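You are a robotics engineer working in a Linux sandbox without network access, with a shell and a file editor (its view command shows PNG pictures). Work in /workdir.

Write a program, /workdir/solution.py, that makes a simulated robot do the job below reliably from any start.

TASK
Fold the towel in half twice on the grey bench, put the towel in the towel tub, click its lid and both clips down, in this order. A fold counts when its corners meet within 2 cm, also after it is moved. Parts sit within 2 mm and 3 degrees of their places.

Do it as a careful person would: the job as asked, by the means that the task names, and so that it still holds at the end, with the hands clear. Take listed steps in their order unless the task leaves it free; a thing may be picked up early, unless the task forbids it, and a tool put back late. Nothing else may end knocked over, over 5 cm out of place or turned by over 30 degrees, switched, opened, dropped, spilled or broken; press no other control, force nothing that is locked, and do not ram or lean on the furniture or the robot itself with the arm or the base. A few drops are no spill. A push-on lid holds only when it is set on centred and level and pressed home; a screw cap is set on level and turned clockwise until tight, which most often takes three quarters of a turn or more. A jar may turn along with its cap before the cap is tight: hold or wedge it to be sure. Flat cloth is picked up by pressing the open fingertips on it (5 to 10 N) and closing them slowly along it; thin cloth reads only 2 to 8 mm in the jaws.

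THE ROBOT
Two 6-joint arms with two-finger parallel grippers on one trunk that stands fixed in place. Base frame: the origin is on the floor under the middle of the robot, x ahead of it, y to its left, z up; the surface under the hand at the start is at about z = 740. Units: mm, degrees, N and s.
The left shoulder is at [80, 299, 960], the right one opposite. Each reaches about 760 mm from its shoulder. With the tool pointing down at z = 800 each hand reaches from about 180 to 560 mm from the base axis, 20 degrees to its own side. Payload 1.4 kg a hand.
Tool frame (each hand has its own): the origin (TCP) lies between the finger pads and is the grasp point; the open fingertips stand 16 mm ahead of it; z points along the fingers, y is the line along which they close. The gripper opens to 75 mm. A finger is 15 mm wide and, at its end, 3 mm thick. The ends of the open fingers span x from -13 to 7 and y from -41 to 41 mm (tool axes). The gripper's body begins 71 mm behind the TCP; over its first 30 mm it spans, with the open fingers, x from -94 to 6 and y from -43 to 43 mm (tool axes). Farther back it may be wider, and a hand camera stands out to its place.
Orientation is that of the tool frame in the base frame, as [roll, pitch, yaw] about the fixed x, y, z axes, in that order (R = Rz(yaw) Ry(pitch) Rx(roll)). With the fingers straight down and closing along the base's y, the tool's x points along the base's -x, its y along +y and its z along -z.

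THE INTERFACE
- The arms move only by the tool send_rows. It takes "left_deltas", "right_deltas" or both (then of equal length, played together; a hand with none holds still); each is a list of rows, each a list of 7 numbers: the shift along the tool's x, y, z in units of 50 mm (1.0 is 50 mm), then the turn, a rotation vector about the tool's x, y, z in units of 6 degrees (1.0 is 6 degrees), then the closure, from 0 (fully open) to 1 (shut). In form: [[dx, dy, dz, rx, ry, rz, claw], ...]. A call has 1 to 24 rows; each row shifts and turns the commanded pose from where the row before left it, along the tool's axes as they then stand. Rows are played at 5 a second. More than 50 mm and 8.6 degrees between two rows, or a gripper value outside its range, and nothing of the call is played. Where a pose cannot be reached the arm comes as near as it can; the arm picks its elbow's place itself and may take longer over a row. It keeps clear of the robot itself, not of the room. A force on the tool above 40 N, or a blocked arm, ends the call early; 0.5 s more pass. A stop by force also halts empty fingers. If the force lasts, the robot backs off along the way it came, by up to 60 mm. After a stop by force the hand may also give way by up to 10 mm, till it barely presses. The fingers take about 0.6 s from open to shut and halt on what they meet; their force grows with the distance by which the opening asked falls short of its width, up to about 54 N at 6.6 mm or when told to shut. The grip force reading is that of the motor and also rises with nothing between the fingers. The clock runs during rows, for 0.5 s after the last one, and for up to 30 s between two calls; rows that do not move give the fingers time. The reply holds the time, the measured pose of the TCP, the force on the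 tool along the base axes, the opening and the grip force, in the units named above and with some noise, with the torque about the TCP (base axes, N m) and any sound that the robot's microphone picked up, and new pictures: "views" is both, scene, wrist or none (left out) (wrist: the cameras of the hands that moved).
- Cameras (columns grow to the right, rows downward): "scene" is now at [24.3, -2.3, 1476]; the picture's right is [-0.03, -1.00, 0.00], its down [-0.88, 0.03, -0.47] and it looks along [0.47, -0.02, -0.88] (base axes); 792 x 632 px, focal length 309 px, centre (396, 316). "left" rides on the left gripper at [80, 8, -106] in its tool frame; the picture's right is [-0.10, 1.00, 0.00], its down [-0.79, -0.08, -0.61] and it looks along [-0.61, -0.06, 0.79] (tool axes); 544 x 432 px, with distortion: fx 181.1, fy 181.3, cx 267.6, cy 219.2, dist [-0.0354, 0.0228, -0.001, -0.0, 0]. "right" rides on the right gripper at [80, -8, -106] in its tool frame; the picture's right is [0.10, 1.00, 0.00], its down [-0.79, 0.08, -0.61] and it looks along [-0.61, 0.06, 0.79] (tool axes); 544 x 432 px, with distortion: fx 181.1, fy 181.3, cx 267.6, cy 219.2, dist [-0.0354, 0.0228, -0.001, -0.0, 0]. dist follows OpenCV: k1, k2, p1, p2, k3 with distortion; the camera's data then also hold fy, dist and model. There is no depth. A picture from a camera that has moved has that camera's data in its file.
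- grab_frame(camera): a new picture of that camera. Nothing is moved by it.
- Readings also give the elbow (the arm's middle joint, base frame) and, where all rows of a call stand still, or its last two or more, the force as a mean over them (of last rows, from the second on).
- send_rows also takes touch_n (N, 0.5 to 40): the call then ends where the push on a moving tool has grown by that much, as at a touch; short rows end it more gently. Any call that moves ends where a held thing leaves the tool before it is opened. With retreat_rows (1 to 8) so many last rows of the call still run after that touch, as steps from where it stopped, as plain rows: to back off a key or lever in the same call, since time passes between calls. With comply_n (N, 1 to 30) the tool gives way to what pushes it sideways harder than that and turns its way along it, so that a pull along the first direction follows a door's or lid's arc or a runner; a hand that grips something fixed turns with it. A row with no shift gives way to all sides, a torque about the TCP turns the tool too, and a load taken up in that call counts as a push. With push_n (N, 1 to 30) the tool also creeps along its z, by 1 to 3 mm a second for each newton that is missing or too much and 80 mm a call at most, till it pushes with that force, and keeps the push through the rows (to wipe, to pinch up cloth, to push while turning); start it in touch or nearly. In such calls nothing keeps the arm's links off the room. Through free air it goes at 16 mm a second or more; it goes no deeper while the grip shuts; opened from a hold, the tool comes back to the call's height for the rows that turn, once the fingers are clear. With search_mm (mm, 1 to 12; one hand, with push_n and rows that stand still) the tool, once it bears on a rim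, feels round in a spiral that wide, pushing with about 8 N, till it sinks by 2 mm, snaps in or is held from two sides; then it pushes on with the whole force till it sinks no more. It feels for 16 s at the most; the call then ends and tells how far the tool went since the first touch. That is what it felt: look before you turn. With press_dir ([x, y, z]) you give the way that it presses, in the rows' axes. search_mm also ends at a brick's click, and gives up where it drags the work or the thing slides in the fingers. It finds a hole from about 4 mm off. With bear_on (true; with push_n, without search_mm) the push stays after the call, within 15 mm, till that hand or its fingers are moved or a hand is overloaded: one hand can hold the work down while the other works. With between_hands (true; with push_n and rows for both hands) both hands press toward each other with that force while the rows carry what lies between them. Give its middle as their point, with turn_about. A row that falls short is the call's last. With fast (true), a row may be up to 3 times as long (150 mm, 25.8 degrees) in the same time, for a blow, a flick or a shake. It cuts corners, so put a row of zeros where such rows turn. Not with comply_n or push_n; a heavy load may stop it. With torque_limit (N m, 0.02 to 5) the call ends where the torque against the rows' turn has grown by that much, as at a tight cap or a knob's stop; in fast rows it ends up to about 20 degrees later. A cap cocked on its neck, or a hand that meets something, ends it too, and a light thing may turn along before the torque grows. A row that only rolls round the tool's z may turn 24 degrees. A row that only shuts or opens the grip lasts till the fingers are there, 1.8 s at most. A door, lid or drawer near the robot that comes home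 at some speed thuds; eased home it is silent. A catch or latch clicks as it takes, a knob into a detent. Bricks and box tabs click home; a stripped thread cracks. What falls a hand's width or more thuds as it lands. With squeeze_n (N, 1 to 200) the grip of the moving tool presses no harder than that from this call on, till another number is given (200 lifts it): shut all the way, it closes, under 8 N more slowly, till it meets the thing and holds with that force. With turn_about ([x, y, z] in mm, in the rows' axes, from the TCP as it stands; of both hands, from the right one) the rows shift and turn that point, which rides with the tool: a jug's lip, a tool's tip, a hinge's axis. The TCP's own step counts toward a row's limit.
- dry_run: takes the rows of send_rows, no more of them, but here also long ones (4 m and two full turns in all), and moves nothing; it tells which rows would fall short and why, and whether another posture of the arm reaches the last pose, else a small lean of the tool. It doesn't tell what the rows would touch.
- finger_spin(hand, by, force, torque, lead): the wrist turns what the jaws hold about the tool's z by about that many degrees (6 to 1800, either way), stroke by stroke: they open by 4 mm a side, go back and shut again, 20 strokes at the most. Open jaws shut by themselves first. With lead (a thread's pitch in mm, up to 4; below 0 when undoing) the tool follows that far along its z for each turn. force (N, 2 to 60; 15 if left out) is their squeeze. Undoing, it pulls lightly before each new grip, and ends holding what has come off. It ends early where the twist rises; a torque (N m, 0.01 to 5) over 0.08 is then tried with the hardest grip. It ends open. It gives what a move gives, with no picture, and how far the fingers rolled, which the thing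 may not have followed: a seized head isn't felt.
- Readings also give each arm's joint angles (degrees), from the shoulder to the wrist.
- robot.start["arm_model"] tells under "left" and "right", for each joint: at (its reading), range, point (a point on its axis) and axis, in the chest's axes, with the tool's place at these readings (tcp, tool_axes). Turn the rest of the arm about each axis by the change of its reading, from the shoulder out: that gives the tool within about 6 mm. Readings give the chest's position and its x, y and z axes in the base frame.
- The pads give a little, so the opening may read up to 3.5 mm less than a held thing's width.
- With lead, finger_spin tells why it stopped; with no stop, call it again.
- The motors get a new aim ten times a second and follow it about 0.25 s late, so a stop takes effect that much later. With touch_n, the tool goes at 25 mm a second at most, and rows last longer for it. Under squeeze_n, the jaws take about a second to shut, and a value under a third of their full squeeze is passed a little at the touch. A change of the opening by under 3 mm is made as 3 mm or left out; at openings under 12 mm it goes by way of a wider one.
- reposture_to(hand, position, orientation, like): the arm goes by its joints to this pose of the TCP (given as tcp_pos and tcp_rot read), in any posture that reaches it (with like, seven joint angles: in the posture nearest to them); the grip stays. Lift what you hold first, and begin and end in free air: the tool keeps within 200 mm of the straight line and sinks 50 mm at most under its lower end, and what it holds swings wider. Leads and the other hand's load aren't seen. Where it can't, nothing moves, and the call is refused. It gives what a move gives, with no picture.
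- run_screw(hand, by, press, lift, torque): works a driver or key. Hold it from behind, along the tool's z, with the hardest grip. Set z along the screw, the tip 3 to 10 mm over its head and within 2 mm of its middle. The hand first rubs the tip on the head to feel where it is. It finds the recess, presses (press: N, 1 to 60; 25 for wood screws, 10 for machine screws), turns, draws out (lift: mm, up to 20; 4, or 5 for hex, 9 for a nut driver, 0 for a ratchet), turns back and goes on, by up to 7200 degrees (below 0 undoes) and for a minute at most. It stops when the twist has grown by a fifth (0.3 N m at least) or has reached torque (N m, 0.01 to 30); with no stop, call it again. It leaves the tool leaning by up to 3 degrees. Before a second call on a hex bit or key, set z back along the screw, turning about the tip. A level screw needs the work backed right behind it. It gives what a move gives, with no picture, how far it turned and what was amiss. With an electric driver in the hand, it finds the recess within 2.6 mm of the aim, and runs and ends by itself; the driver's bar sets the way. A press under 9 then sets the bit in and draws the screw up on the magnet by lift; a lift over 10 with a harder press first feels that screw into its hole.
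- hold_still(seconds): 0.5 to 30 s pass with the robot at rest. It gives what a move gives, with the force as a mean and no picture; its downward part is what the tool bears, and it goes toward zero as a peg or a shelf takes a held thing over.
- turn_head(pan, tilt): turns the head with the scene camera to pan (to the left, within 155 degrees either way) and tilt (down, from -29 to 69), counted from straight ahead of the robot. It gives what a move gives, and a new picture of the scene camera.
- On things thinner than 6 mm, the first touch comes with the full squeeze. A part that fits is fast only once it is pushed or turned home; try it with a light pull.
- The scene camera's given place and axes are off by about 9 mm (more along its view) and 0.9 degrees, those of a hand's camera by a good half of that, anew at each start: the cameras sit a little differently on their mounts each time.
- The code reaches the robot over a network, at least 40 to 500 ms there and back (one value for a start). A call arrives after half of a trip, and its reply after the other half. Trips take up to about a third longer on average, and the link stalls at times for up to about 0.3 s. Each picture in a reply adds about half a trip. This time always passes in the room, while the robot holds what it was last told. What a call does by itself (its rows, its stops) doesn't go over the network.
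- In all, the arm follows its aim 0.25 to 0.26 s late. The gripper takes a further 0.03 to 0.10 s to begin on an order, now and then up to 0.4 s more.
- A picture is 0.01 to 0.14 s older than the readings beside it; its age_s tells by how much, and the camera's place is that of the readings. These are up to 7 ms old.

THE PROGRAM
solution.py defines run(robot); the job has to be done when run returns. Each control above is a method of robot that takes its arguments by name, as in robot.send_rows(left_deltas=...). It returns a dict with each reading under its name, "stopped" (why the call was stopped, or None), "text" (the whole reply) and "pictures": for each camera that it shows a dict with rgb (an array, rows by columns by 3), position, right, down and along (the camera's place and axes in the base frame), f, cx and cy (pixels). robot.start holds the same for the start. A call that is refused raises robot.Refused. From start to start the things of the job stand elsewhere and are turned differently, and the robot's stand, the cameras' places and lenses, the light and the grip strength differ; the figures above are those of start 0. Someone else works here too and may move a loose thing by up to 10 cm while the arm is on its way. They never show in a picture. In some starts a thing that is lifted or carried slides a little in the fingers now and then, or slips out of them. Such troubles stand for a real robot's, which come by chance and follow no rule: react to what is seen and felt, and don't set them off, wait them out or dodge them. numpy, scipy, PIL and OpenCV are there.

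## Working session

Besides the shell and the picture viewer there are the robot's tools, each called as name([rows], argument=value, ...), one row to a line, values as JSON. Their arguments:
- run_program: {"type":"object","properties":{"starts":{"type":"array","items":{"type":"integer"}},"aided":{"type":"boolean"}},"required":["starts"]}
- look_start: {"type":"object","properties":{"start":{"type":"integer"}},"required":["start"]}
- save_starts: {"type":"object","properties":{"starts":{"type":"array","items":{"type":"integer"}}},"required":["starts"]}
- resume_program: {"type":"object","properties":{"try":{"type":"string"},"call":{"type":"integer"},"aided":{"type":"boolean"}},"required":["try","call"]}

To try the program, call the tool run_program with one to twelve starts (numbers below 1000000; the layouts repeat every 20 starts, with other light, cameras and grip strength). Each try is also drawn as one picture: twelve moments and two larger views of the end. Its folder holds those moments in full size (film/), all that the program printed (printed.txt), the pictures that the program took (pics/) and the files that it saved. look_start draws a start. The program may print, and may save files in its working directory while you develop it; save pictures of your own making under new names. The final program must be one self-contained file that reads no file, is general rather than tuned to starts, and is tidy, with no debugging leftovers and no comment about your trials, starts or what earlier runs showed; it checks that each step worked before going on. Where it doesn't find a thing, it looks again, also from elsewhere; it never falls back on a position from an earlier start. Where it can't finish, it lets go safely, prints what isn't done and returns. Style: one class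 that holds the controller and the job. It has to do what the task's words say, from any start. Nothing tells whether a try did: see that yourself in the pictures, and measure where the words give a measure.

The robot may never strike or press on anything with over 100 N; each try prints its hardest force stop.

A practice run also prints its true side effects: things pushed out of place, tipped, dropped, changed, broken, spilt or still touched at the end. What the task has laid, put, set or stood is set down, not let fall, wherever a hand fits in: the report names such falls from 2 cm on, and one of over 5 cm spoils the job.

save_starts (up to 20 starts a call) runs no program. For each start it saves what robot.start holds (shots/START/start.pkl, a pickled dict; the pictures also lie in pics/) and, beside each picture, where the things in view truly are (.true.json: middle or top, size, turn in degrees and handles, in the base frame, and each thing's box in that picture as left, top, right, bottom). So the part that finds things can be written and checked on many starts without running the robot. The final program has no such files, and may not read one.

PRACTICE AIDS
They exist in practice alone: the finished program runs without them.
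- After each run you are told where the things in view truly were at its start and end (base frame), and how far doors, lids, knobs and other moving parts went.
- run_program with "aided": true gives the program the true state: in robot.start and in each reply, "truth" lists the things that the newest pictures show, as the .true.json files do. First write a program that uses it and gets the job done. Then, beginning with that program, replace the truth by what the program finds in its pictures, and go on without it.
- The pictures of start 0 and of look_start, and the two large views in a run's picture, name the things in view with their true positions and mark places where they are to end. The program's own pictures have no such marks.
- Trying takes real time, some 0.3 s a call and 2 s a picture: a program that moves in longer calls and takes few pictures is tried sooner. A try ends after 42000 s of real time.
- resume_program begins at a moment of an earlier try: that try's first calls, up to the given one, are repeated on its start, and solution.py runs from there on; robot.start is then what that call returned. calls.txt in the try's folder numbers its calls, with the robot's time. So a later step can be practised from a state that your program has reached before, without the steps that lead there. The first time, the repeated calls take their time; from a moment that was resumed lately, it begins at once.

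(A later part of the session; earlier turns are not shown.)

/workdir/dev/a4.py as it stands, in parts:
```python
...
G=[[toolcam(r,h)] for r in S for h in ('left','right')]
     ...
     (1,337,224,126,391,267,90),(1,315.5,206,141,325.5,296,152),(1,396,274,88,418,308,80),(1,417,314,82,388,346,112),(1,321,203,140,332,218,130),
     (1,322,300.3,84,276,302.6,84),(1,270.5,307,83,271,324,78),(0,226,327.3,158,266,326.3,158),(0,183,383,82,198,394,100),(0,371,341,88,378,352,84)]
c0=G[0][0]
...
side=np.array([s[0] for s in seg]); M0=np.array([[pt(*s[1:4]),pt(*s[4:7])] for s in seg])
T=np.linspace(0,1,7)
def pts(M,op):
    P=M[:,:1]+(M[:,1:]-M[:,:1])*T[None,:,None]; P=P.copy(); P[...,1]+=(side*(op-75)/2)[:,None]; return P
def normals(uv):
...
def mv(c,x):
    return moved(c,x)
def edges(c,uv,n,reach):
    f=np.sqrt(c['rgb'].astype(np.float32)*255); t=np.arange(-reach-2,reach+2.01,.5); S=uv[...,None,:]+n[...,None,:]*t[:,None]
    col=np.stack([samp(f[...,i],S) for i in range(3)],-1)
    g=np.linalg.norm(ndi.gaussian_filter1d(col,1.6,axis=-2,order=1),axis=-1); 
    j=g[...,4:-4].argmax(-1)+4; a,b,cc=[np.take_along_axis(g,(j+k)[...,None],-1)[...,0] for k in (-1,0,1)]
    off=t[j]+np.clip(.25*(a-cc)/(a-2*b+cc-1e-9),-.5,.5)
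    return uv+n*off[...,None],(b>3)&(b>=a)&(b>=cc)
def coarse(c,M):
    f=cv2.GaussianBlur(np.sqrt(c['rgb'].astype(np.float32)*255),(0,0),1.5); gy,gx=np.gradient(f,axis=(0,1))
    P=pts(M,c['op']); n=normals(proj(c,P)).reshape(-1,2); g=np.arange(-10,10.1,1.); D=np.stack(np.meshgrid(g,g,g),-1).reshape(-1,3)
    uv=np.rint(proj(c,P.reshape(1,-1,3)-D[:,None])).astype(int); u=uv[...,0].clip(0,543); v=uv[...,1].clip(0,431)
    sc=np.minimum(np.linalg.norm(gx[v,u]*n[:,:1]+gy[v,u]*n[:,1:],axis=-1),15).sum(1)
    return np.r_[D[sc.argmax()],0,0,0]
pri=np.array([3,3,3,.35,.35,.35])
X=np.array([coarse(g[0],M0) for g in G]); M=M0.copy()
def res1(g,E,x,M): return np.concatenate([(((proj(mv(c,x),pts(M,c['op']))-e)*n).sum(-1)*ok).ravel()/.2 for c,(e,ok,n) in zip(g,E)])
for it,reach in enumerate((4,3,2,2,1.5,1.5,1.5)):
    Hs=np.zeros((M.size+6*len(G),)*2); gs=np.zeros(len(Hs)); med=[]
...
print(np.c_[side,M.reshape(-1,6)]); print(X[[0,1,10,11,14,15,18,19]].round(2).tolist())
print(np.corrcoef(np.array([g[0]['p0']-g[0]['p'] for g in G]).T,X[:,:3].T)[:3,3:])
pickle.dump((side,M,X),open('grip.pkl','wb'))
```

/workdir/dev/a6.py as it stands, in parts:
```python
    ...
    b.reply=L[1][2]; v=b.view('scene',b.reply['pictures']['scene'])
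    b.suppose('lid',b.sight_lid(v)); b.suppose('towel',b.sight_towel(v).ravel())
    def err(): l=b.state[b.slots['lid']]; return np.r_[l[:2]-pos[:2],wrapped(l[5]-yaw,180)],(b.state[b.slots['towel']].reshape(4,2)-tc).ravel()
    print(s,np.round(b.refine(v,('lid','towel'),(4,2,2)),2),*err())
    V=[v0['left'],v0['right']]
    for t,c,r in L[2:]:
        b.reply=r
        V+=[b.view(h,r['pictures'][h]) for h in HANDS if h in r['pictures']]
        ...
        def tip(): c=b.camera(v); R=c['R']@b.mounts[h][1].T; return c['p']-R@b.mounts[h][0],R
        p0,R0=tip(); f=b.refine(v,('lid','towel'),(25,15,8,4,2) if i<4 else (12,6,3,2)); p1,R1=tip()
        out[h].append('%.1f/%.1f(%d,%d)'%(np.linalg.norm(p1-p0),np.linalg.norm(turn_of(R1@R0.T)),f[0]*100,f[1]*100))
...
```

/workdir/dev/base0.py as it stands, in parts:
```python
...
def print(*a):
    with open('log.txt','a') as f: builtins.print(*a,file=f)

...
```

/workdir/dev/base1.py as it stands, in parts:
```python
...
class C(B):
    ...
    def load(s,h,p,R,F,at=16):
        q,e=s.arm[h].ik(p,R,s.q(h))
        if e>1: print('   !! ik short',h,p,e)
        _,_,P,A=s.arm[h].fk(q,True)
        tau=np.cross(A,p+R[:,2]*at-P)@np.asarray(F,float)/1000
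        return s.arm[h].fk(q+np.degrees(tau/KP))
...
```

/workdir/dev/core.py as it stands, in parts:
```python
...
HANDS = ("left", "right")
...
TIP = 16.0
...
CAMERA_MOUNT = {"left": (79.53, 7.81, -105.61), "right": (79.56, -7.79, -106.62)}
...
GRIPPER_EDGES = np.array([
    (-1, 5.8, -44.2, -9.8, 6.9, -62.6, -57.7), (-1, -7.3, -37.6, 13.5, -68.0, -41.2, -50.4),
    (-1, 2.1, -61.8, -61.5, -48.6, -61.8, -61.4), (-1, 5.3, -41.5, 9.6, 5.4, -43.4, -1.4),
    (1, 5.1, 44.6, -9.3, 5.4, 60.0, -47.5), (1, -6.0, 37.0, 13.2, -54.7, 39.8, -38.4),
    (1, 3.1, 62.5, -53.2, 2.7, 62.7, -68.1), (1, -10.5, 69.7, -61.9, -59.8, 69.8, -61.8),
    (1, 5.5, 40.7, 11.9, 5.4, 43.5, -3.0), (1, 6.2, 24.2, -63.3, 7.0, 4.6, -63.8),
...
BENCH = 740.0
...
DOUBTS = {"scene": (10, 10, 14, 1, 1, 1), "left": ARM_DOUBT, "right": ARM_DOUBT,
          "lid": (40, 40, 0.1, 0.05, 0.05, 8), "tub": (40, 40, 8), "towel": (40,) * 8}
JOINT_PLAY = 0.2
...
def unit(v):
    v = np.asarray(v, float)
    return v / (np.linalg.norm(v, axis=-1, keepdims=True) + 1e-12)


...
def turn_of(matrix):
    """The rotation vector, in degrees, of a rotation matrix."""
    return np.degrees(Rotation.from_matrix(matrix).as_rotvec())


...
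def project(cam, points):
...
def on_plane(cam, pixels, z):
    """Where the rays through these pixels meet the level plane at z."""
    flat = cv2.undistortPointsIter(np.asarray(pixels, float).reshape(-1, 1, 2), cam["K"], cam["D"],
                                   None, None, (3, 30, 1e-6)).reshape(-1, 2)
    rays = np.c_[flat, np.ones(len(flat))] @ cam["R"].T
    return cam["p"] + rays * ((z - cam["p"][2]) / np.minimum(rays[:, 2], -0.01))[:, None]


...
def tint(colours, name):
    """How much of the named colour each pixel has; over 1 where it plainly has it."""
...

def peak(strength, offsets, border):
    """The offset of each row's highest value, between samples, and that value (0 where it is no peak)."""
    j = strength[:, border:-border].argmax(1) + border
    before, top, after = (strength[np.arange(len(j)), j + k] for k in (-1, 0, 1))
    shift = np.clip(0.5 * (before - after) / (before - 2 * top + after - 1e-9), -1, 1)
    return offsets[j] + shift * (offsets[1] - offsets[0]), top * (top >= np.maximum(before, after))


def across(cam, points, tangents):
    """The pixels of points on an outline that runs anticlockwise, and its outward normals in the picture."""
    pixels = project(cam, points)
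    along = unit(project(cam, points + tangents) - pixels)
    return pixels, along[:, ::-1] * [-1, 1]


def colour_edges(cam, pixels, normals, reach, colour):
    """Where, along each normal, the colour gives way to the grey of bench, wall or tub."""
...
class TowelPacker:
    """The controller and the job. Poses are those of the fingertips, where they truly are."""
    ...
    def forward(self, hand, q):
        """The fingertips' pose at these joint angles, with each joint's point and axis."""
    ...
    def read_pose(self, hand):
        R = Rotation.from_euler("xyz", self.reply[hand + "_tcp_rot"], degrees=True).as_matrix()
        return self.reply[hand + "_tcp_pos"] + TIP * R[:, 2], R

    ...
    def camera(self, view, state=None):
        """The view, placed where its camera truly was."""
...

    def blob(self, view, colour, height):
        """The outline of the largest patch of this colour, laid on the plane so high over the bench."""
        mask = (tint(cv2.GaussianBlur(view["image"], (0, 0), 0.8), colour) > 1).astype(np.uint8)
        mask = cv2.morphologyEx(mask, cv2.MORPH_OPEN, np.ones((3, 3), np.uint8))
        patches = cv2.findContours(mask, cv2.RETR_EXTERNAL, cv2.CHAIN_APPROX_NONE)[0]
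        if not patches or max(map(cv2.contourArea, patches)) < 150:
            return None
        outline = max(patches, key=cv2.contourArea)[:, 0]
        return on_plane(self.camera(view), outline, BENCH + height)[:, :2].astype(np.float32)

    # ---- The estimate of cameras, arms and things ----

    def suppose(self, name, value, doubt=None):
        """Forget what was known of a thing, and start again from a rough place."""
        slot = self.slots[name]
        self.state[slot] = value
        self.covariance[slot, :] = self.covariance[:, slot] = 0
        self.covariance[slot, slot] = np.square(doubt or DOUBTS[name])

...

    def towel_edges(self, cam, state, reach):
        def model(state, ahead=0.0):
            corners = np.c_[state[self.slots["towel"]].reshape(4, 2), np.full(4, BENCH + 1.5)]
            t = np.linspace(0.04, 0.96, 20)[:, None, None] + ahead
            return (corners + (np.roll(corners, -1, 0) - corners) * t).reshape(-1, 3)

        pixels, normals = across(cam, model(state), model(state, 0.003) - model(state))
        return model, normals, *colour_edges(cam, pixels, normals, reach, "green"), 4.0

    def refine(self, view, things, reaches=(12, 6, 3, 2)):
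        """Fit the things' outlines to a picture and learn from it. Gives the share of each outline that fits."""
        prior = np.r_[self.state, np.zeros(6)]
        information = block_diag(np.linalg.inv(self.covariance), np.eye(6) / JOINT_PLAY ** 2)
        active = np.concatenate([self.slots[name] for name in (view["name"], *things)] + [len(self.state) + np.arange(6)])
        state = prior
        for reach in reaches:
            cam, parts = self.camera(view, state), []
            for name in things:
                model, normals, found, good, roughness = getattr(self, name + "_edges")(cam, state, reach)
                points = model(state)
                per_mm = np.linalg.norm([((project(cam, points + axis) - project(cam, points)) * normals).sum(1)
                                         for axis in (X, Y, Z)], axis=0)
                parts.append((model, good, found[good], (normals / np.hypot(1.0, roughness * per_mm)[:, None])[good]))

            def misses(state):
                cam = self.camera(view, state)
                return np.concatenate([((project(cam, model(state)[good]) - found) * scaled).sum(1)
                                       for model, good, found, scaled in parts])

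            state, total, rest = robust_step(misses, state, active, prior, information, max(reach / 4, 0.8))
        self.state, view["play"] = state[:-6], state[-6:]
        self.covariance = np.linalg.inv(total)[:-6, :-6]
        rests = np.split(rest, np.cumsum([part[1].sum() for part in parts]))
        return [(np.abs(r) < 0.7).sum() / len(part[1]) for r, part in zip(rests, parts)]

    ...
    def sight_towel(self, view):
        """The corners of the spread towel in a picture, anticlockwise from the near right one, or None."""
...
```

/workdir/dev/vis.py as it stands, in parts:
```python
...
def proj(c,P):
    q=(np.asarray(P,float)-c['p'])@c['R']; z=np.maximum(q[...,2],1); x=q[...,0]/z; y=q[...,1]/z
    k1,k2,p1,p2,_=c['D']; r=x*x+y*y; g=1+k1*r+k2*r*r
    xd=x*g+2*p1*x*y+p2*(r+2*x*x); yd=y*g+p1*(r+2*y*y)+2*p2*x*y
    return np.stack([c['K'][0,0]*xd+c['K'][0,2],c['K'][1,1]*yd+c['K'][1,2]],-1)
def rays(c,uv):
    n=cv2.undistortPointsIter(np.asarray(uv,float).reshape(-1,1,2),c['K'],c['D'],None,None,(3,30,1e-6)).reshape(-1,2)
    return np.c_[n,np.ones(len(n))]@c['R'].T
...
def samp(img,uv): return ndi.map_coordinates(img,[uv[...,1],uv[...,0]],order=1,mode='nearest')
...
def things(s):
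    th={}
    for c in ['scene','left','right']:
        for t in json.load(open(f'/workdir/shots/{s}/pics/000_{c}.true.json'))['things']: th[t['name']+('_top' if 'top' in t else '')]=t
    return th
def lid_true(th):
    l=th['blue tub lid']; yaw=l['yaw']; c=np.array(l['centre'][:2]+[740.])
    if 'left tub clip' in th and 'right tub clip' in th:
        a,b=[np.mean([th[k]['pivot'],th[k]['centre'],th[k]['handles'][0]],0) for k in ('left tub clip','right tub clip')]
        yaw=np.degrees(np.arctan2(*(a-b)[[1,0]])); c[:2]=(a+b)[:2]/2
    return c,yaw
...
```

View /workdir/pics/z.png

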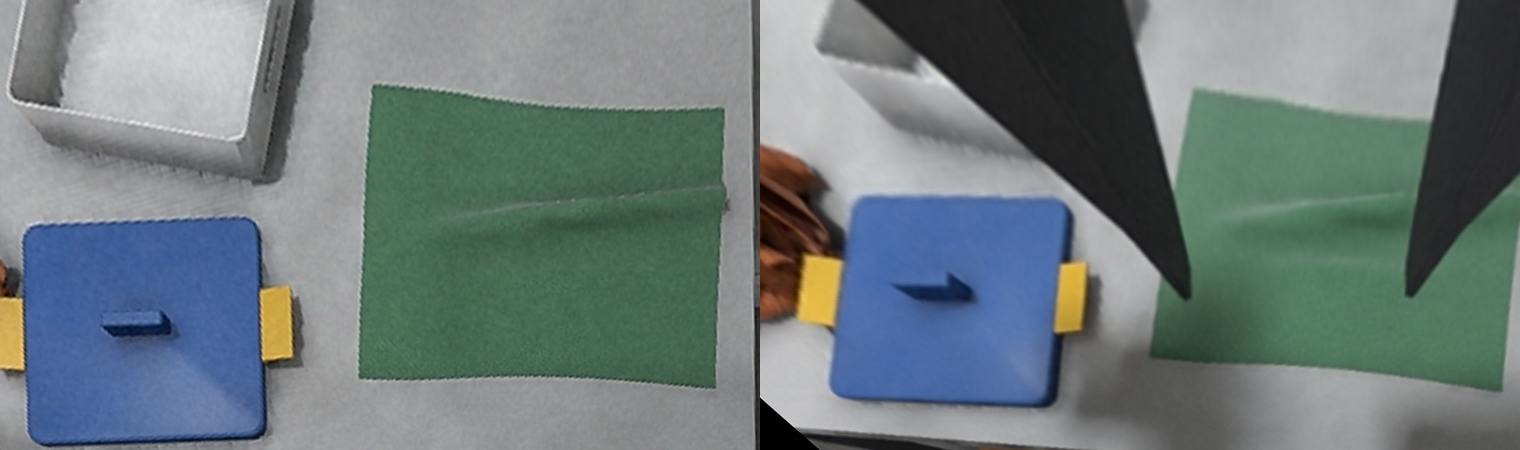

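```bash
cd /workdir/dev; python3 - <<'E'
s=open('core.py').read()
a=s.index('    def towel_edges'); b=s.index('    def refine')
s=s[:a]+'''    def towel_edges(self, cam, state, reach):
        view, traced, normals = self.tracing

        def model(state, pixels=traced):
            return on_plane(self.camera(view, state), pixels, BENCH + 1.5)

        pixels, normals = across(cam, model(state), model(state, traced + normals[:, ::-1] * [1, -1]) - model(state))
        return model, normals, *colour_edges(cam, pixels, normals, reach, "green"), 3.0

    def trace_towel(self, view):
        """Keep the towel's outline in a scene picture as a landmark for the hands' cameras."""
        outline = ndimage.gaussian_filter1d(patch_outline(view, "green").astype(float), 3, axis=0, mode="wrap")
        chosen = np.linspace(1, len(outline) - 2, 90).astype(int)
        normals = unit(outline[chosen + 1] - outline[chosen - 1])[:, ::-1] * [-1, 1]
        found, good = colour_edges(view, outline[chosen], normals, 2, "green")
        self.tracing = view, found[good], normals[good]

'''+s[b:]
a=s.index('    def blob'); b=s.index('    # ---- The estimate')
s=s[:a]+'''    def blob(self, view, colour, height):
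        """The outline of the largest patch of this colour, laid on the plane so high over the bench."""
        outline = patch_outline(view, colour)
        return None if outline is None else on_plane(self.camera(view), outline, BENCH + height)[:, :2].astype(np.float32)

'''+s[b:]
s=s.replace('''def peak(''','''def patch_outline(view, colour):
    """The pixels round the largest patch of this colour, anticlockwise; None if there is none."""
    mask = (tint(cv2.GaussianBlur(view["image"], (0, 0), 0.8), colour) > 1).astype(np.uint8)
    mask = cv2.morphologyEx(mask, cv2.MORPH_OPEN, np.ones((3, 3), np.uint8))
    patches = cv2.findContours(mask, cv2.RETR_EXTERNAL, cv2.CHAIN_APPROX_NONE)[0]
    if not patches or max(map(cv2.contourArea, patches)) < 150:
        return None
    return max(patches, key=cv2.contourArea)[:, 0]


def peak(''')
s=s.replace(''', "towel": (40,) * 8}''','}')
s=s.replace('''active = np.concatenate([self.slots[name] for name in (view["name"], *things)] + [len(self.state) + np.arange(6)])''','''active = np.concatenate([slot for name, slot in self.slots.items() if name in ("scene", view["name"], *things)]
                                + [len(self.state) + np.arange(6)])''')
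open('core.py','w').write(s)
s=open('a6.py').read()
s=s.replace("b.suppose('towel',b.sight_towel(v).ravel())","b.trace_towel(v); vs=v").replace("b.state[b.slots['towel']].reshape(4,2)","b.sight_towel(vs)").replace("(25,15,8,4,2)","(40,25,15,8,4,2)")
s=s[:s.index("    for t,c,r in L[2:]:\n        if 'scene'")]
open('a6.py','w').write(s)
E
python3 a6.py
```

```text
0 [0.8 1. ] [7.6 6.  0.5] [11.6  5.1  8.7  8.3  5.2  3.5  8.8  0.1]
   1 [3.  0.5 0.3] [ 6.9 -1.3  3.9  2.1  0.2 -2.4  4.2 -5.3]
   3 [2.2 0.3 0.2] [ 5.3 -1.4  2.5  1.6 -0.9 -2.8  3.2 -5.3]
   7 [-0.6  2.8  0.5] [ 4.9  2.2  1.2  6.5 -3.4  1.1  1.3 -2.9]
   left 3.5/1.0(74,63) 1.8/0.5(50,44) 2.0/0.2(33,39) 2.9/0.4(63,66) 4.0/0.5(51,58) 1.7/0.3(49,65) 2.5/0.2(25,25) 1.7/0.2(0,13) 1.2/0.2(53,0) 0.9/0.1(38,0) 0.7/0.2(36,0) 3.3/0.4(4,77) 1.9/0.3(7,36) 0.6/0.1(49,43)
     [-0.5 -1.3  0.7  0.7  0.3 -1.2  0.4  0.1  0.2  0.3] [0.24, 0.54, 0.52, 0.2, 0.12, 0.17, 0.31, 0.45, 0.31, 0.42]
   right 4.9/2.9(66,91) 2.2/0.3(23,52) 1.2/0.1(16,50) 2.4/0.6(43,56) 0.5/0.2(13,60) 1.5/0.3(54,55) 2.0/0.3(0,29) 1.5/0.2(31,33) 0.8/0.2(0,56) 1.0/0.2(0,35) 2.6/0.3(50,27) 0.5/0.1(0,39) 0.3/0.1(0,32) 0.9/0.1(23,52)
     [ 1.  -1.   0.3 -0.7  1.3 -1.5  0.3  0.1  0.2  0. ] [0.21, 0.68, 0.79, 0.41, 0.15, 0.2, 0.31, 0.46, 0.32, 0.47]
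  end [-4.7  3.7  0.7] [ 3.7  2.4 -0.1  8.3 -6.9  3.1 -1.9 -2.2] [  2.2   0.5 -17.1   0.1   0.   -0.5] 0.10088372230529785
5 [0.8 1. ] [-11.2   2.8   0.2] [ -9.8  -3.   -9.8  -0.5 -12.5  -2.6 -10.3  -3.9]
   1 [ 7.4 -0.1 -0.4] [ 2.2 -3.9  1.9 -4.9  3.6 -7.6  6.  -5.6]
   3 [ 6.9  2.1 -0.5] [ 1.9 -1.7  1.5 -2.5  3.1 -5.4  5.6 -3.4]
   7 [ 6.   2.8 -0.3] [ 2.1 -1.1  1.7 -1.4  2.6 -4.2  5.2 -2.8]
   left 3.6/1.5(65,62) 3.1/0.3(50,39) 1.3/0.3(41,33) 0.8/0.3(49,48) 3.9/0.6(52,43) 1.8/0.5(50,53) 4.6/0.5(27,15) 1.5/0.2(0,7) 2.8/0.3(52,0) 2.9/0.4(35,0) 2.1/0.3(39,0) 4.1/0.6(7,74) 2.8/0.4(13,28) 0.6/0.1(49,38)
     [-0.3  0.3 -1.   0.8  0.1  1.2  0.  -0.   0.2  0.5] [0.23, 0.51, 0.53, 0.23, 0.12, 0.16, 0.32, 0.46, 0.31, 0.43]
   right 7.3/4.2(69,88) 1.4/0.3(29,56) 0.3/0.1(31,56) 1.5/0.2(34,56) 2.5/0.4(22,62) 1.5/0.3(58,59) 1.8/0.3(0,29) 2.8/0.4(35,33) 2.6/0.3(0,56) 2.3/0.4(0,39) 5.0/0.6(56,40) 2.0/0.4(0,41) 1.2/0.2(0,30) 0.4/0.1(29,56)
     [ 0.4 -1.3  0.3 -0.2  1.9 -3.4  0.5  0.2  0.3  0. ] [0.19, 0.63, 0.74, 0.38, 0.15, 0.19, 0.3, 0.47, 0.34, 0.47]
  end [ 2.6  0.9 -0.1] [ 1.4 -2.6 -0.4 -1.1 -1.  -4.9  2.8 -4.7] [  5.4 -11.9   7.7   0.1  -0.4   0.6] 0.10425519943237305
7 [0.8 1. ] [ 6.5 -1.2  0.2] [11.1 -5.5  5.7 -4.2  6.7 -5.3 10.8 -4.8]
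   1 [11.7  0.5 -0.5] [10.6 -1.5  4.3 -3.3  9.9 -5.6 14.5 -2.1]
   3 [12.8  1.1 -0.3] [13.  -0.6  6.4 -1.5 11.2 -4.3 15.9 -1.6]
   7 [13.2  0.7 -0.4] [12.9 -0.5  6.  -1.7 11.3 -4.8 16.3 -1.8]
   left 12.6/3.2(75,78) 0.4/0.2(45,40) 2.4/0.3(31,36) 2.2/0.3(63,62) 2.1/0.3(52,48) 0.9/0.2(35,58) 2.3/0.3(23,21) 0.9/0.2(0,9) 1.1/0.2(50,2) 1.7/0.3(38,0) 1.5/0.3(39,0) 3.5/0.3(2,76) 3.0/0.3(5,39) 1.2/0.2(42,40)
     [ 0.1 -1.4 -0.  -2.3  0.1  0.   0.7  0.   0.2  0.3] [0.24, 0.55, 0.57, 0.24, 0.14, 0.19, 0.27, 0.46, 0.3, 0.43]
   right 7.1/4.1(74,92) 2.1/0.2(33,54) 1.1/0.1(23,52) 2.5/0.3(37,54) 1.9/0.3(24,58) 0.6/0.1(58,48) 1.9/0.3(0,34) 1.6/0.3(34,32) 1.1/0.2(0,63) 1.0/0.2(0,41) 3.2/0.3(59,26) 0.8/0.2(0,46) 0.6/0.1(0,36) 0.7/0.1(34,53)
     [-0.3 -0.8 -0.6 -1.2 -0.4 -3.8  0.4  0.1  0.2  0.2] [0.23, 0.68, 0.77, 0.4, 0.13, 0.19, 0.32, 0.46, 0.33, 0.46]
  end [10.5 -0.1 -0.3] [11.1 -1.9  3.7 -2.   8.2 -5.2 13.9 -2.5] [-0.9 -4.9  5.4  0.2 -0.2  0.6] 0.06736993789672852
9 [0.8 1. ] [-6.5  6.3  0.3] [-4.3  1.6 -5.4  2.3 -9.8  1.7 -4.9 -0.1]
   1 [1.3 1.7 0.9] [ 9.8 -5.2 11.2 -2.5  2.  -0.8  5.3 -5. ]
   3 [-7.3  2.3  1.3] [ 5.8 -3.2  3.9  3.1 -7.2  2.3 -1.5 -4.8]
   7 [-7.7  2.6  1.2] [ 5.3 -4.   2.5  4.  -8.2  2.6 -4.2 -4.9]
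   left 12.4/3.0(76,74) 8.0/1.4(52,45) 0.8/0.3(50,47) 0.7/0.2(60,60) 0.9/0.3(62,81) 3.0/0.3(48,55) 1.1/0.1(36,46) 1.5/0.2(24,37) 2.4/0.3(55,0) 2.6/0.3(41,0) 2.0/0.3(39,0) 3.3/0.4(16,80) 1.0/0.3(16,87) 1.9/0.3(31,86)
     [-1.5 -0.1 -0.3  3.4 -0.   1.5  0.2  0.1  0.3  0.2] [0.28, 0.58, 0.58, 0.23, 0.1, 0.17, 0.36, 0.46, 0.33, 0.44]
   right 9.5/6.5(60,82) 14.7/2.7(10,56) 5.4/1.3(16,55) 0.3/0.0(0,0) 0.6/0.1(0,1) 19.4/2.5(40,57) 7.7/0.9(2,6) 4.0/0.5(1,5) 0.8/0.1(0,14) 2.8/0.6(0,26) 2.6/0.5(22,43) 6.7/1.2(0,40) 1.4/0.3(0,32) 0.0/0.0(0,0)
     [ 2.2 -2.1  5.1 -6.3  0.6 -3.9 -1.7  0.6 -0.4  0.5] [0.24, 0.69, 0.86, 0.47, 0.17, 0.24, 0.34, 0.48, 0.38, 0.47]
  end [-13.2   6.6   1.3] [  1.2   1.6  -3.1  10.5 -14.1   7.7  -9.   -0.6] [ 9.8 -1.2  3.1  0.5 -1.  -0.9] 0.06439328193664551
```

```bash
cd /workdir/dev; cat > a8.py <<'E'
import core
from core import *
import pickle,time,sys,json
np.set_printoptions(precision=1,suppress=True,linewidth=200)
from vis import things,lid_true
from scipy.optimize import least_squares
XG=pickle.load(open('grip.pkl','rb'))[2]
class Rb: pass
core.JOINT_PLAY=3.
D={}
for s in (0,5,7,9):
    L=pickle.load(open(f'/workdir/runs/006_start{s}/log.pkl','rb')); rb=Rb(); rb.start=L[0][2]; b=TowelPacker(rb)
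    th=things(s); pos,yaw=lid_true(th); tc=np.array(th['towel']['own_corners'])[:,:2]
    v0={h:b.view(h,rb.start['pictures'][h]) for h in HANDS}
    for k,h in enumerate(HANDS): print(s,h,b.mounts[h][0]+TIP*Z-CAMERA_MOUNT[h],XG[2*s+k][:3])
    b.reply=L[1][2]; v=b.view('scene',b.reply['pictures']['scene'])
    b.suppose('lid',[*pos[:2],0,0,0,yaw],(.2,.2,.05,.02,.02,.1)); b.trace_towel(v); b.refine(v,('lid',),(12,6,3,2,2)); print('   towel',(b.sight_towel(v)-tc).ravel(),b.state[:6])
    V=[v0['left'],v0['right']]
    for t,c,r in L[2:]:
        b.reply=r
        V+=[b.view(h,r['pictures'][h]) for h in HANDS if h in r['pictures']]
    for rep in range(2):
      for v in V: v['f']=b.refine(v,('lid','towel'),(40,25,15,8,4,2))
    print('   towel',(b.sight_towel(b.tracing[0])-tc).ravel(),b.state[:6])
    for h in HANDS:
        for v in V:
            if v['name']!=h or sum(v['f'])<.7: continue
            c=b.camera(v); R=c['R']@b.mounts[h][1].T; p=c['p']-R@b.mounts[h][0]; p0,R0=b.forward(h,v['q'])[:2]
            D.setdefault((s,h),[]).append((v['q'],p,R))
            if s==9: print('  ',h,v['q'].round(0),p-p0,turn_of(R@R0.T),np.round(v['f'],2).tolist())
pickle.dump((D,b.arms),open('poses.pkl','wb'))
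E
python3 a8.py
```

```text
0 left [ 1.7 -0.1  3.3] [1.3 1.5 3.4]
0 right [-4.9 -0.6  1.9] [-4.4 -0.2  2.7]
   towel [ 0.8 -1.2 -2.1  0.6 -3.7 -4.   0.2 -5.4] [  3.2   1.8 -18.    0.3   0.3   0.3]
   towel [ 1.8 -0.2 -1.8  2.  -4.1 -3.2  0.8 -4.6] [  0.8  -0.9 -16.3   0.1   0.4   0.2]
5 left [ 4.8 -0.7 -5.5] [ 4.8  0.1 -5.5]
5 right [ 8.1 -6.2 -8.1] [ 8.8 -6.  -7.1]
   towel [-1.4 -4.6 -1.2 -3.9 -2.1 -6.1 -0.1 -6. ] [ 2.8 -5.   4.   0.5 -0.2  0.5]
   towel [-0.3 -3.9 -0.8 -2.6 -2.3 -5.4  0.6 -5.6] [ 3.2 -7.7  5.6  0.3 -0.3  0.4]
7 left [ 2.1  2.9 -2. ] [ 1.8  4.1 -1.8]
7 right [ 6.8  2.6 -8.7] [ 3.4  1.  -9.5]
   towel [ 3.2 -4.1 -2.8 -3.3 -0.6 -4.7  4.  -3.4] [-0.8  4.7 -1.6  0.4 -0.2  0.3]
   towel [ 3.5 -1.8 -4.  -0.7 -1.3 -3.9  4.3 -3. ] [ 1.6  4.8  1.3  0.3 -0.4  0.3]
9 left [-1.  -4.   7.9] [-1.2 -3.1  7.9]
9 right [2.8 2.7 4.9] [3.6 4.9 4.1]
   towel [-0.8 -4.5 -1.4 -5.6 -4.1 -6.   0.4 -6.1] [ 4.2 -1.   1.3  0.8  0.2  0.3]
   towel [ 2.3 -4.5  0.9 -4.  -4.1 -4.6  1.9 -5.4] [ 3.8 -8.7  2.5  0.4  0.1  0.1]
   left [ 10.   5. 102.  72.  90.  10.] [-3.2  3.   5. ] [0.8 2.9 1.9] [0.77, 0.77]
   left [-19.  23.  81.  66.  87. -15.] [-4.7 -3.5  0.9] [-1.8  3.2  2.1] [0.53, 0.47]
   left [-14.  29.  80.  66.  88. -12.] [-4.3 -2.9  1.8] [-1.3  3.1  1.8] [0.5, 0.48]
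   left [-12.  28.  82.  65.  88. -17.] [-3.8 -2.1  1.8] [-1.1  3.2  2. ] [0.62, 0.6]
   left [ -8.  26.  87.  62.  89. -27.] [-4.8 -0.1  1.9] [-0.8  3.3  2.2] [0.62, 0.81]
   left [ -8.  18. 111.  54.  66. -99.] [-2.2 -0.1  0.5] [-0.4  3.9  1.7] [0.48, 0.53]
   left [ -8.  26. 102.  33.  74. -39.] [-4.4 -0.5 -2.8] [-1.1  3.7  1.8] [0.37, 0.46]
   left [ 25.  24.  94.  42.  86. -11.] [-2.1  7.5 -2.1] [1.6 3.2 2. ] [0.16, 0.8]
   left [24. 25. 92. 40. 88. -6.] [-3.   5.1 -2.9] [1.3 3.1 1.7] [0.18, 0.91]
   left [13. 21. 95. 46. 87. -8.] [-4.   5.1 -0.2] [0.8 3.3 2. ] [0.31, 0.87]
   right [45. 20. 85. 76. 90. 45.] [-6.7  4.  -3.2] [ 2.8 -3.4  5.5] [0.62, 0.77]
   right [24. 55. 29. 88. 94. 29.] [11.1  4.6 23.1] [ 1.5 -5.7  5.5] [0.16, 0.57]
   right [24. 56. 28. 88. 94. 29.] [14.1  4.6 20.2] [ 1.6 -5.9  5.3] [0.18, 0.56]
   right [24. 57. 25. 88. 94. 27.] [ 0.7 -2.8  2.8] [-0.4 -1.2  5.3] [0.2, 0.59]
   right [26. 58. 26. 88. 93. 21.] [3.2 0.9 3.1] [-0.1 -2.   5.1] [0.25, 0.61]
   right [ 30.  39.  66.  54.  78. -27.] [4.3 3.7 3.6] [-0.2 -5.   4.3] [0.43, 0.58]
   right [ 41.  72.  14.  82. 103.  40.] [11.7 15.5 23.6] [ 2.5 -4.8  4.7] [0.22, 0.49]
```

```bash
cd /workdir/dev; cat > a9.py <<'E'
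from core import *
import pickle,sys
np.set_printoptions(precision=1,suppress=True,linewidth=200)
XG=pickle.load(open('grip.pkl','rb'))[2]
class Rb: pass
out=[];D=[]
for s in range(40):
    rb=Rb(); rb.start=pickle.load(open(f'/workdir/shots/{s}/start.pkl','rb')); b=TowelPacker(rb)
    for k,h in enumerate(HANDS):
        v=b.view(h,rb.start['pictures'][h]); d=b.mounts[h][0]+TIP*Z-CAMERA_MOUNT[h]-XG[2*s+k][:3]
        D.append(np.r_[d,turn_of(b.mounts[h][1]@(b.read_pose(h)[1].T@v['R']).T)])
        if (s,h) in ((7,'right'),(9,'right')):
            c={**v,'p':b.mounts[h][0]+TIP*Z,'R':b.mounts[h][1]}
            im=cv2.resize(np.sqrt(v['image']*255).clip(0,255).astype(np.uint8),None,fx=2.5,fy=2.5,interpolation=cv2.INTER_CUBIC)
            for u in project(c,np.linspace(GRIPPER_EDGES[:,1:4],GRIPPER_EDGES[:,4:],7).reshape(-1,3)): cv2.circle(im,tuple(int(x) for x in (u+.5)*2.5),1,(255,0,0),-1)
            out.append(im[450:1060,320:1120])
D=np.array(D); print(D.mean(0).round(2).tolist(),D.std(0).round(2).tolist(),abs(D).max(0))
cv2.imwrite('/workdir/pics/z.png',np.hstack(out)[...,::-1])
E
python3 a9.py
```

```text
[-0.3, -0.21, 0.29, -0.07, 0.08, -0.05] [1.2, 0.83, 1.88, 0.33, 0.33, 0.28] [4.9 4.2 7.8 1.  1.  0.7]
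```

View /workdir/pics/z.png

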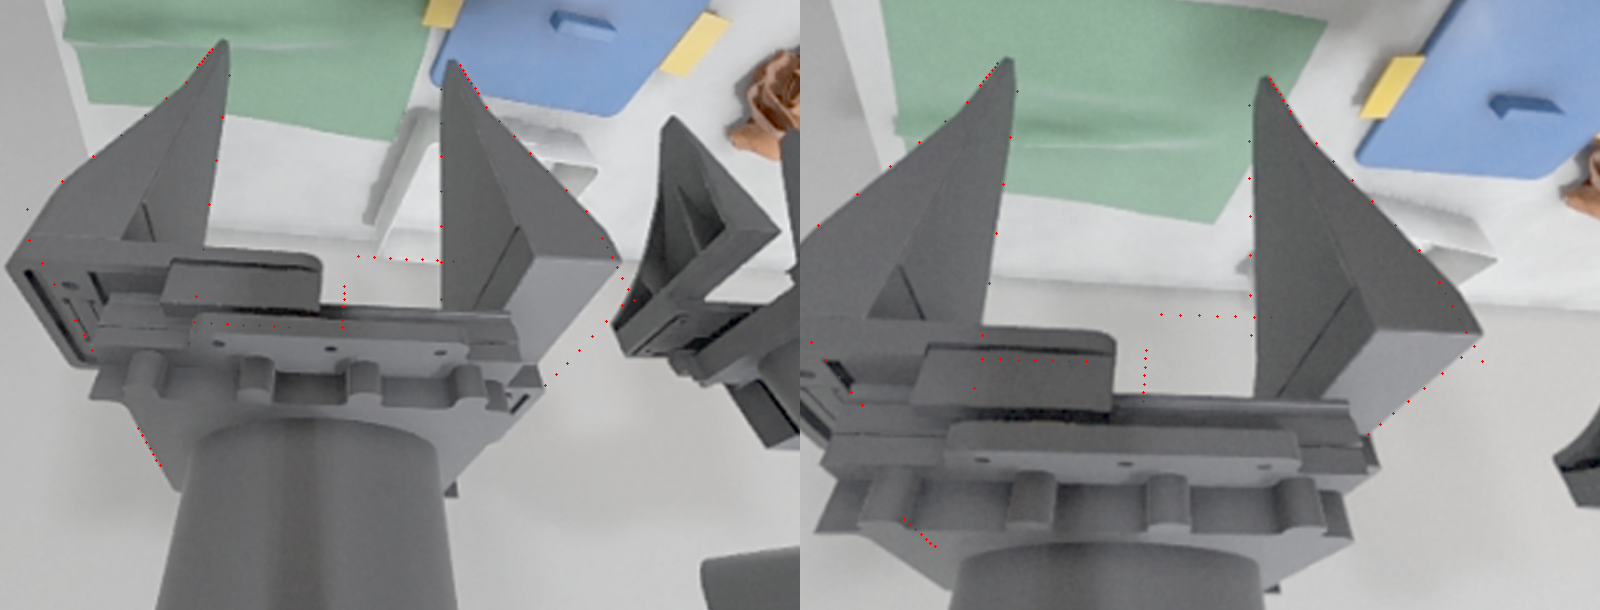

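```bash
cd /workdir/dev; python3 - <<'E'
s=open('a4.py').read()
s=s.replace("seg=[","""F=np.diag([1,-1,1.])
for g in G[1::2]:
    for c in g:
        c['p']=F@c['p']; c['R']=F@c['R']@np.diag([-1,1,1.]); c['rgb']=c['rgb'][:,::-1].copy(); c['K']=c['K'].copy(); c['K'][0,2]=543-c['K'][0,2]; c['D']=c['D']*[1,1,1,-1,1]
seg=[""",1)
s=s.replace("(0,371,341,88,378,352,84)]","(0,371,341,88,378,352,84)]")
s=s.replace("(4,3,2,2,1.5,1.5,1.5)","(5,4,4,3,3,2,2,1.5,1.5,1.5)").replace("pri=np.array([3,3,3,","pri=np.array([4,4,4,").replace("1/25.","1/100.")
s=s.replace("print(np.corrcoef","#")
s+='''
out=[]
for i in (0,15):
    c=mv(G[i][0],X[i]); im=cv2.resize(np.sqrt(c['rgb']*255.*1.5).clip(0,255).astype(np.uint8),None,fx=2.5,fy=2.5,interpolation=cv2.INTER_CUBIC)
    for u in proj(c,pts(M,75)).reshape(-1,2): cv2.circle(im,tuple(int(x) for x in (u+.5)*2.5),1,(255,0,0),-1)
    out.append(im[450:1080,300:1100])
cv2.imwrite('/workdir/pics/z.png',np.hstack(out)[...,::-1])
'''
open('a4.py','w').write(s)
E
time python3 a4.py
```

```text
[79.53, 7.81, -105.61, -28.45, -31.37, 91.76, 181.1, 267.6] [0.29, 0.27, 0.17, 0.07, 0.07, 0.05, 0.0, 0.0]
[79.56, -7.79, -106.62, -30.57, -27.72, 81.1, 181.1, 267.6] [0.67, 0.44, 0.65, 0.07, 0.05, 0.07, 0.0, 0.0]
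0 [0.448, 0.622, 0.825] [-0.31, 0.01, 0.28, -0.03, 0.0, 0.01] [4.14, 3.01, 4.81, 0.41, 0.44, 0.31]
1 [0.299, 0.498, 0.854] [-0.58, -0.04, 0.05, 0.02, -0.0, -0.02] [4.24, 2.92, 4.7, 0.5, 0.79, 0.32]
2 [0.163, 0.268, 0.546] [-0.67, -0.08, 0.14, -0.03, -0.0, -0.0] [4.33, 3.1, 4.7, 0.53, 0.9, 0.36]
3 [0.066, 0.12, 0.171] [-0.48, -0.02, 0.25, -0.0, -0.0, -0.0] [4.35, 3.17, 4.75, 0.52, 0.95, 0.38]
4 [0.073, 0.146, 0.316] [-0.42, -0.07, 0.32, -0.01, 0.0, 0.0] [4.35, 3.1, 4.62, 0.47, 0.92, 0.41]
5 [0.0, 0.022, 0.065] [-0.42, -0.1, 0.21, -0.01, 0.0, 0.0] [4.31, 3.08, 4.66, 0.46, 0.97, 0.36]
6 [0.004, 0.045, 0.078] [-0.37, -0.08, 0.11, -0.0, -0.0, -0.0] [4.31, 3.15, 4.73, 0.44, 0.95, 0.32]
7 [0.003, 0.043, 0.153] [-0.37, -0.1, 0.17, -0.0, 0.0, 0.0] [4.29, 3.11, 4.74, 0.43, 0.93, 0.29]
8 [0.006, 0.049, 0.123] [-0.42, -0.08, 0.16, -0.0, -0.0, 0.0] [4.31, 3.17, 4.67, 0.4, 0.95, 0.32]
9 [0.001, 0.073, 0.201] [-0.39, -0.13, 0.17, 0.0, 0.0, 0.01] [4.29, 3.2, 4.67, 0.35, 0.95, 0.31]
[[  -1.     6.5  -50.7  -27.6    6.2  -63.1  -56.4]
 [  -1.   -15.2  -37.6    3.8  -72.4  -41.5  -57.7]
 [  -1.    18.3  -58.8  -63.8  -12.7  -63.4  -61.1]
 [  -1.     7.1  -39.6    8.9    4.1  -46.5    0.4]
 [   1.     5.7   44.8  -11.     5.    57.7  -40.7]
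 [   1.    -9.7   37.2   10.5  -54.9   39.9  -39.4]
 [   1.     0.3   60.   -51.2   -3.2   55.6  -62.4]
 [   1.    14.1   63.3  -67.3  -64.1   66.   -65.1]
 [   1.    -5.2   49.9    2.2   -0.6   47.9   -4. ]
 [   1.    23.5   30.7  -70.    31.1    9.6  -72.4]
 [   1.    13.8    5.5  -75.1   17.4    5.4  -83.9]
 [   0.  -115.   -37.4  -23.3 -111.8   -1.8  -24.7]
 [   0.   -13.9  -34.3  -87.   -49.5  -27.8  -91.6]
 [   0.   -13.9   56.1  -76.9  -14.1   58.9  -78.2]]
[[0.87, 0.9, 1.03, -0.12, 0.89, -0.21], [-4.68, 0.34, 2.04, -0.44, 0.03, 0.39], [5.52, -0.11, -5.74, -0.18, -0.19, -0.31], [10.19, 7.13, -5.42, 0.3, -1.71, -0.03], [2.63, 3.08, -2.52, -0.31, 0.24, -0.67], [5.39, -1.85, -10.65, 0.4, 0.87, 0.48], [-0.09, -3.13, 8.13, 0.14, -0.68, 0.26], [1.68, -3.15, 8.77, 0.41, -0.26, 0.03]]
real	0m26.332s
user	0m35.284s
sys	0m2.656s
```

View /workdir/pics/z.png

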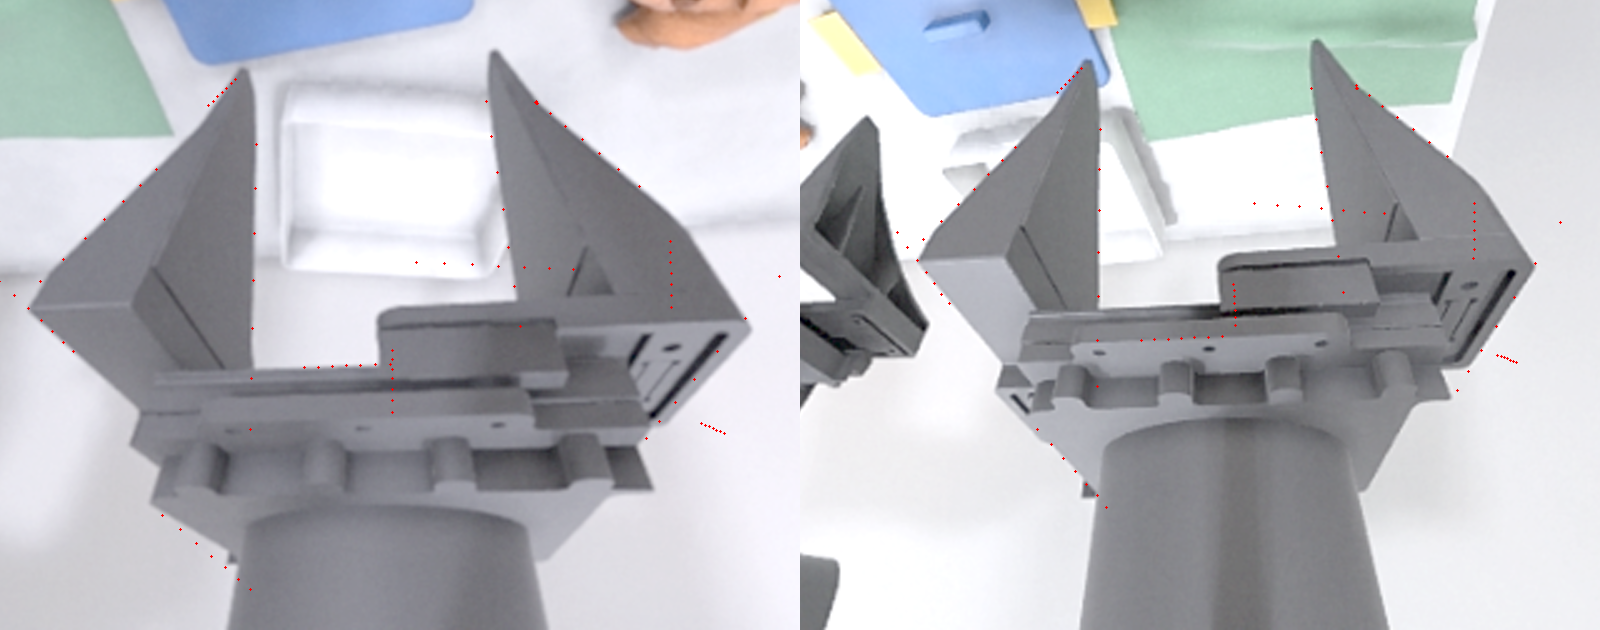

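```bash
cd /workdir/dev; python3 - <<'E'
s=open('a4.py').read()
a=s.index('seg=['); b=s.index('T=np.linspace')
s=s[:a]+'''def px(u,v): return (u+300)/2.5-.5,(v+450)/2.5-.5
seg=[(-1,205,122,128,60,267,90),(-1,256,110,141,252,340,158),(1,540,102,126,665,208,92),(1,491,95,141,514,280,152),
     (-1,237,75,140,218,104,132),(1,502,56,140,524,86,130),(-1,45,326,85,125,398,118),(1,685,232,88,738,305,80),(1,742,338,82,672,414,112),
     (1,505,301,84,400,308,84),(1,377,322,83,378,355,78),(0,265,368,100,365,365,100),(0,165,513,82,215,545,100),(0,600,500,82,555,546,100),(0,238,545,100,226,625,95),(0,532,540,100,547,625,95)]
c0=G[0][0]; side=np.array([s[0] for s in seg]); U=np.array([[px(*s[1:3]),px(*s[4:6])] for s in seg]); Dp=np.array([[s[3],s[6]] for s in seg],float)
M4=np.array([[5.5,-44.4,-9.5,5.5,-60,-48],[-7,-37.3,13.3,-55,-40,-38],[5.5,44.4,-9.5,5.5,60,-48],[-7,37.3,13.3,-55,40,-38]]).reshape(4,2,3)
'''+s[b:]
s=s.replace("(side*(op-75)/2)","(side[:len(M)]*(op-75)/2)")
a=s.index('X=np.array([coarse'); b=s.index('out=[]\nfor i in (0,15)')
s=s[:a]+'''
def res1(g,E,x,M): return np.concatenate([((proj(mv(c,x),pts(M,c['op']))-e)*n).sum(-1)[ok]/.3 for c,(e,ok,n) in zip(g,E)])
def meas(g,x,M,reach):
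    E=[]
    for c in g:
        uv=proj(mv(c,x),pts(M,c['op'])); n=normals(uv); E.append((*edges(c,uv,n,reach),n))
    return E
X=np.array([coarse(g[0],M4) for g in G])
for i,g in enumerate(G):
    for reach in (4,2):
        E=meas(g,X[i],M4,reach); X[i]=least_squares(lambda x:np.r_[res1(g,E,x,M4)/5,x/pri],X[i],loss='soft_l1').x
print(X.mean(0),X.std(0))
cr=mv(c0,X[0]); RY=rays(cr,U.reshape(-1,2)).reshape(-1,2,3)
GR=[np.linalg.norm(np.gradient(cv2.GaussianBlur(np.sqrt(g[0]['rgb'].mean(2)*255),(0,0),1.5)),axis=0) for g in G]
for k in range(len(seg)):
    d=np.arange(60,185,2.); DD=np.stack(np.meshgrid(d,d),-1).reshape(-1,2); Mk=cr['p']+RY[k]*DD[...,None]; P=Mk[:,:1]+(Mk[:,1:]-Mk[:,:1])*T[None,:,None]
    sc=sum(samp(gr,proj(mv(g[0],x),P)).sum(1) for g,x,gr in zip(G,X,GR)); Dp[k]=DD[sc.argmax()]
M=cr['p']+RY*Dp[...,None]; M0=M.copy()
t=M0[:,1]-M0[:,0]; t/=np.linalg.norm(t,axis=1)[:,None]
from scipy.linalg import block_diag
PM=block_diag(*[np.eye(3)/100+np.outer(u,u)*25 for u in np.repeat(t,2,0)],np.diag(np.tile(1/pri**2,len(G))))
for it,reach in enumerate((3,3,2,2,1.5,1.5,1.5)):
    Hs=np.zeros((M.size+6*len(G),)*2); gs=np.zeros(len(Hs)); med=[]; per=[]
    for i,g in enumerate(G):
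        E=meas(g,X[i],M,reach); r=res1(g,E,X[i],M); w=1/(1+(r/reach)**2); med.append(np.median(abs(r))*.3)
        e,ok,n=E[0]; per.append(np.where(ok,abs(((proj(mv(g[0],X[i]),pts(M,75))-e)*n).sum(-1)),9))
        Jm=np.array([(res1(g,E,X[i],M+1e-3*np.eye(M.size)[k].reshape(M.shape))-r)/1e-3 for k in range(M.size)]+[(res1(g,E,X[i]+1e-3*np.eye(6)[k],M)-r)/1e-3 for k in range(6)]).T
        idx=np.r_[np.arange(M.size),M.size+6*i+np.arange(6)]
        Hs[np.ix_(idx,idx)]+=Jm.T@(Jm*w[:,None])/3; gs[idx]+=Jm.T@(w*r)/3
    d=-np.linalg.solve(Hs+PM,gs+PM@np.r_[0*M.ravel(),X.ravel()])
    M=M+d[:M.size].reshape(M.shape); X=X+d[M.size:].reshape(X.shape)
    print(it,np.round(np.percentile(med,[50,90,100]),3).tolist(),X.mean(0).round(2).tolist(),X.std(0).round(2).tolist())
print(np.c_[side,M.reshape(-1,6),np.percentile(per,80,axis=(0,2))*10]); print(X[::2].mean(0),X[1::2].mean(0),abs(X).max(0))
pickle.dump((side,M,X),open('grip.pkl','wb'))
'''+s[b:]
s=s.replace("np.arange(-10,10.1,1.)","np.arange(-13,13.1,1.)")
open('a4.py','w').write(s)
E
time python3 a4.py
```

```text
[79.53, 7.81, -105.61, -28.45, -31.37, 91.76, 181.1, 267.6] [0.29, 0.27, 0.17, 0.07, 0.07, 0.05, 0.0, 0.0]
[79.56, -7.79, -106.62, -30.57, -27.72, 81.1, 181.1, 267.6] [0.67, 0.44, 0.65, 0.07, 0.05, 0.07, 0.0, 0.0]
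[-0.8  0.   0.4  0.   0.  -0. ] [4.1 3.  4.6 0.1 0.  0.1]
0 [0.626, 0.866, 1.416] [-0.04, 0.04, 0.04, 0.0, 0.0, -0.0] [4.22, 3.1, 4.71, 0.26, 0.26, 0.26]
1 [0.202, 0.386, 0.616] [-0.07, 0.02, 0.02, 0.01, 0.0, -0.0] [4.26, 3.02, 4.73, 0.29, 0.3, 0.31]
2 [0.156, 0.307, 0.463] [-0.08, 0.01, -0.0, -0.0, -0.0, -0.0] [4.28, 2.92, 4.75, 0.29, 0.31, 0.31]
3 [0.134, 0.206, 0.43] [-0.09, 0.01, -0.0, 0.0, -0.0, -0.01] [4.29, 2.88, 4.79, 0.28, 0.31, 0.32]
4 [0.121, 0.161, 0.335] [-0.09, 0.01, -0.02, -0.0, -0.0, -0.01] [4.3, 2.86, 4.82, 0.27, 0.31, 0.31]
5 [0.117, 0.145, 0.271] [-0.08, 0.02, -0.01, 0.0, -0.0, -0.01] [4.3, 2.85, 4.83, 0.27, 0.31, 0.31]
6 [0.112, 0.145, 0.267] [-0.08, 0.02, -0.02, 0.01, -0.0, -0.01] [4.31, 2.85, 4.84, 0.27, 0.31, 0.31]
[[  -1.     6.4  -44.4  -10.8    6.4  -62.2  -54.     1.8]
 [  -1.    -8.   -37.4   12.   -53.7  -39.9  -39.5    3.7]
 [   1.     6.2   43.    -7.1    6.    59.1  -45.8    2.5]
 [   1.    -4.9   37.3   15.6  -45.5   39.3  -30.1    4.3]
 [  -1.     6.2  -40.4   12.9    6.2  -43.7   -5.5    1.7]
 [   1.     6.1   40.8   11.7    6.1   44.4   -8.8    2. ]
 [  -1.    -1.9  -62.2  -62.   -36.4  -62.4  -61.8    1.6]
 [   1.     4.7   61.7  -50.8    4.2   62.2  -64.6    1.7]
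 [   1.    14.3   52.9  -74.5  -22.3   56.2  -71.5   90. ]
 [   1.     6.9   24.9  -64.     6.8    6.5  -64.     2.1]
 [   1.     4.4    2.5  -63.     4.3    2.3  -68.6    7.4]
 [   0.    -0.7  -17.9  -70.4   -0.9    0.   -70.4    2.1]
 [   0.   -22.7  -36.9  -85.7  -44.8  -36.9  -85.7    1.5]
 [   0.   -28.5   36.8  -85.8  -82.9   37.1  -85.5    3.8]
 [   0.   -23.2  -23.1  -68.3  -39.   -28.1 -108.3   90. ]
 [   0.   -35.4   27.1  -87.5  -41.7   28.4 -110.6   90. ]]
[ 0.5 -0.2 -0.4 -0.  -0.  -0.1] [-0.7  0.2  0.4  0.   0.   0. ] [10.7  7.9 11.4  0.8  0.8  0.7]
real	0m25.972s
user	0m31.347s
sys	0m2.709s
```

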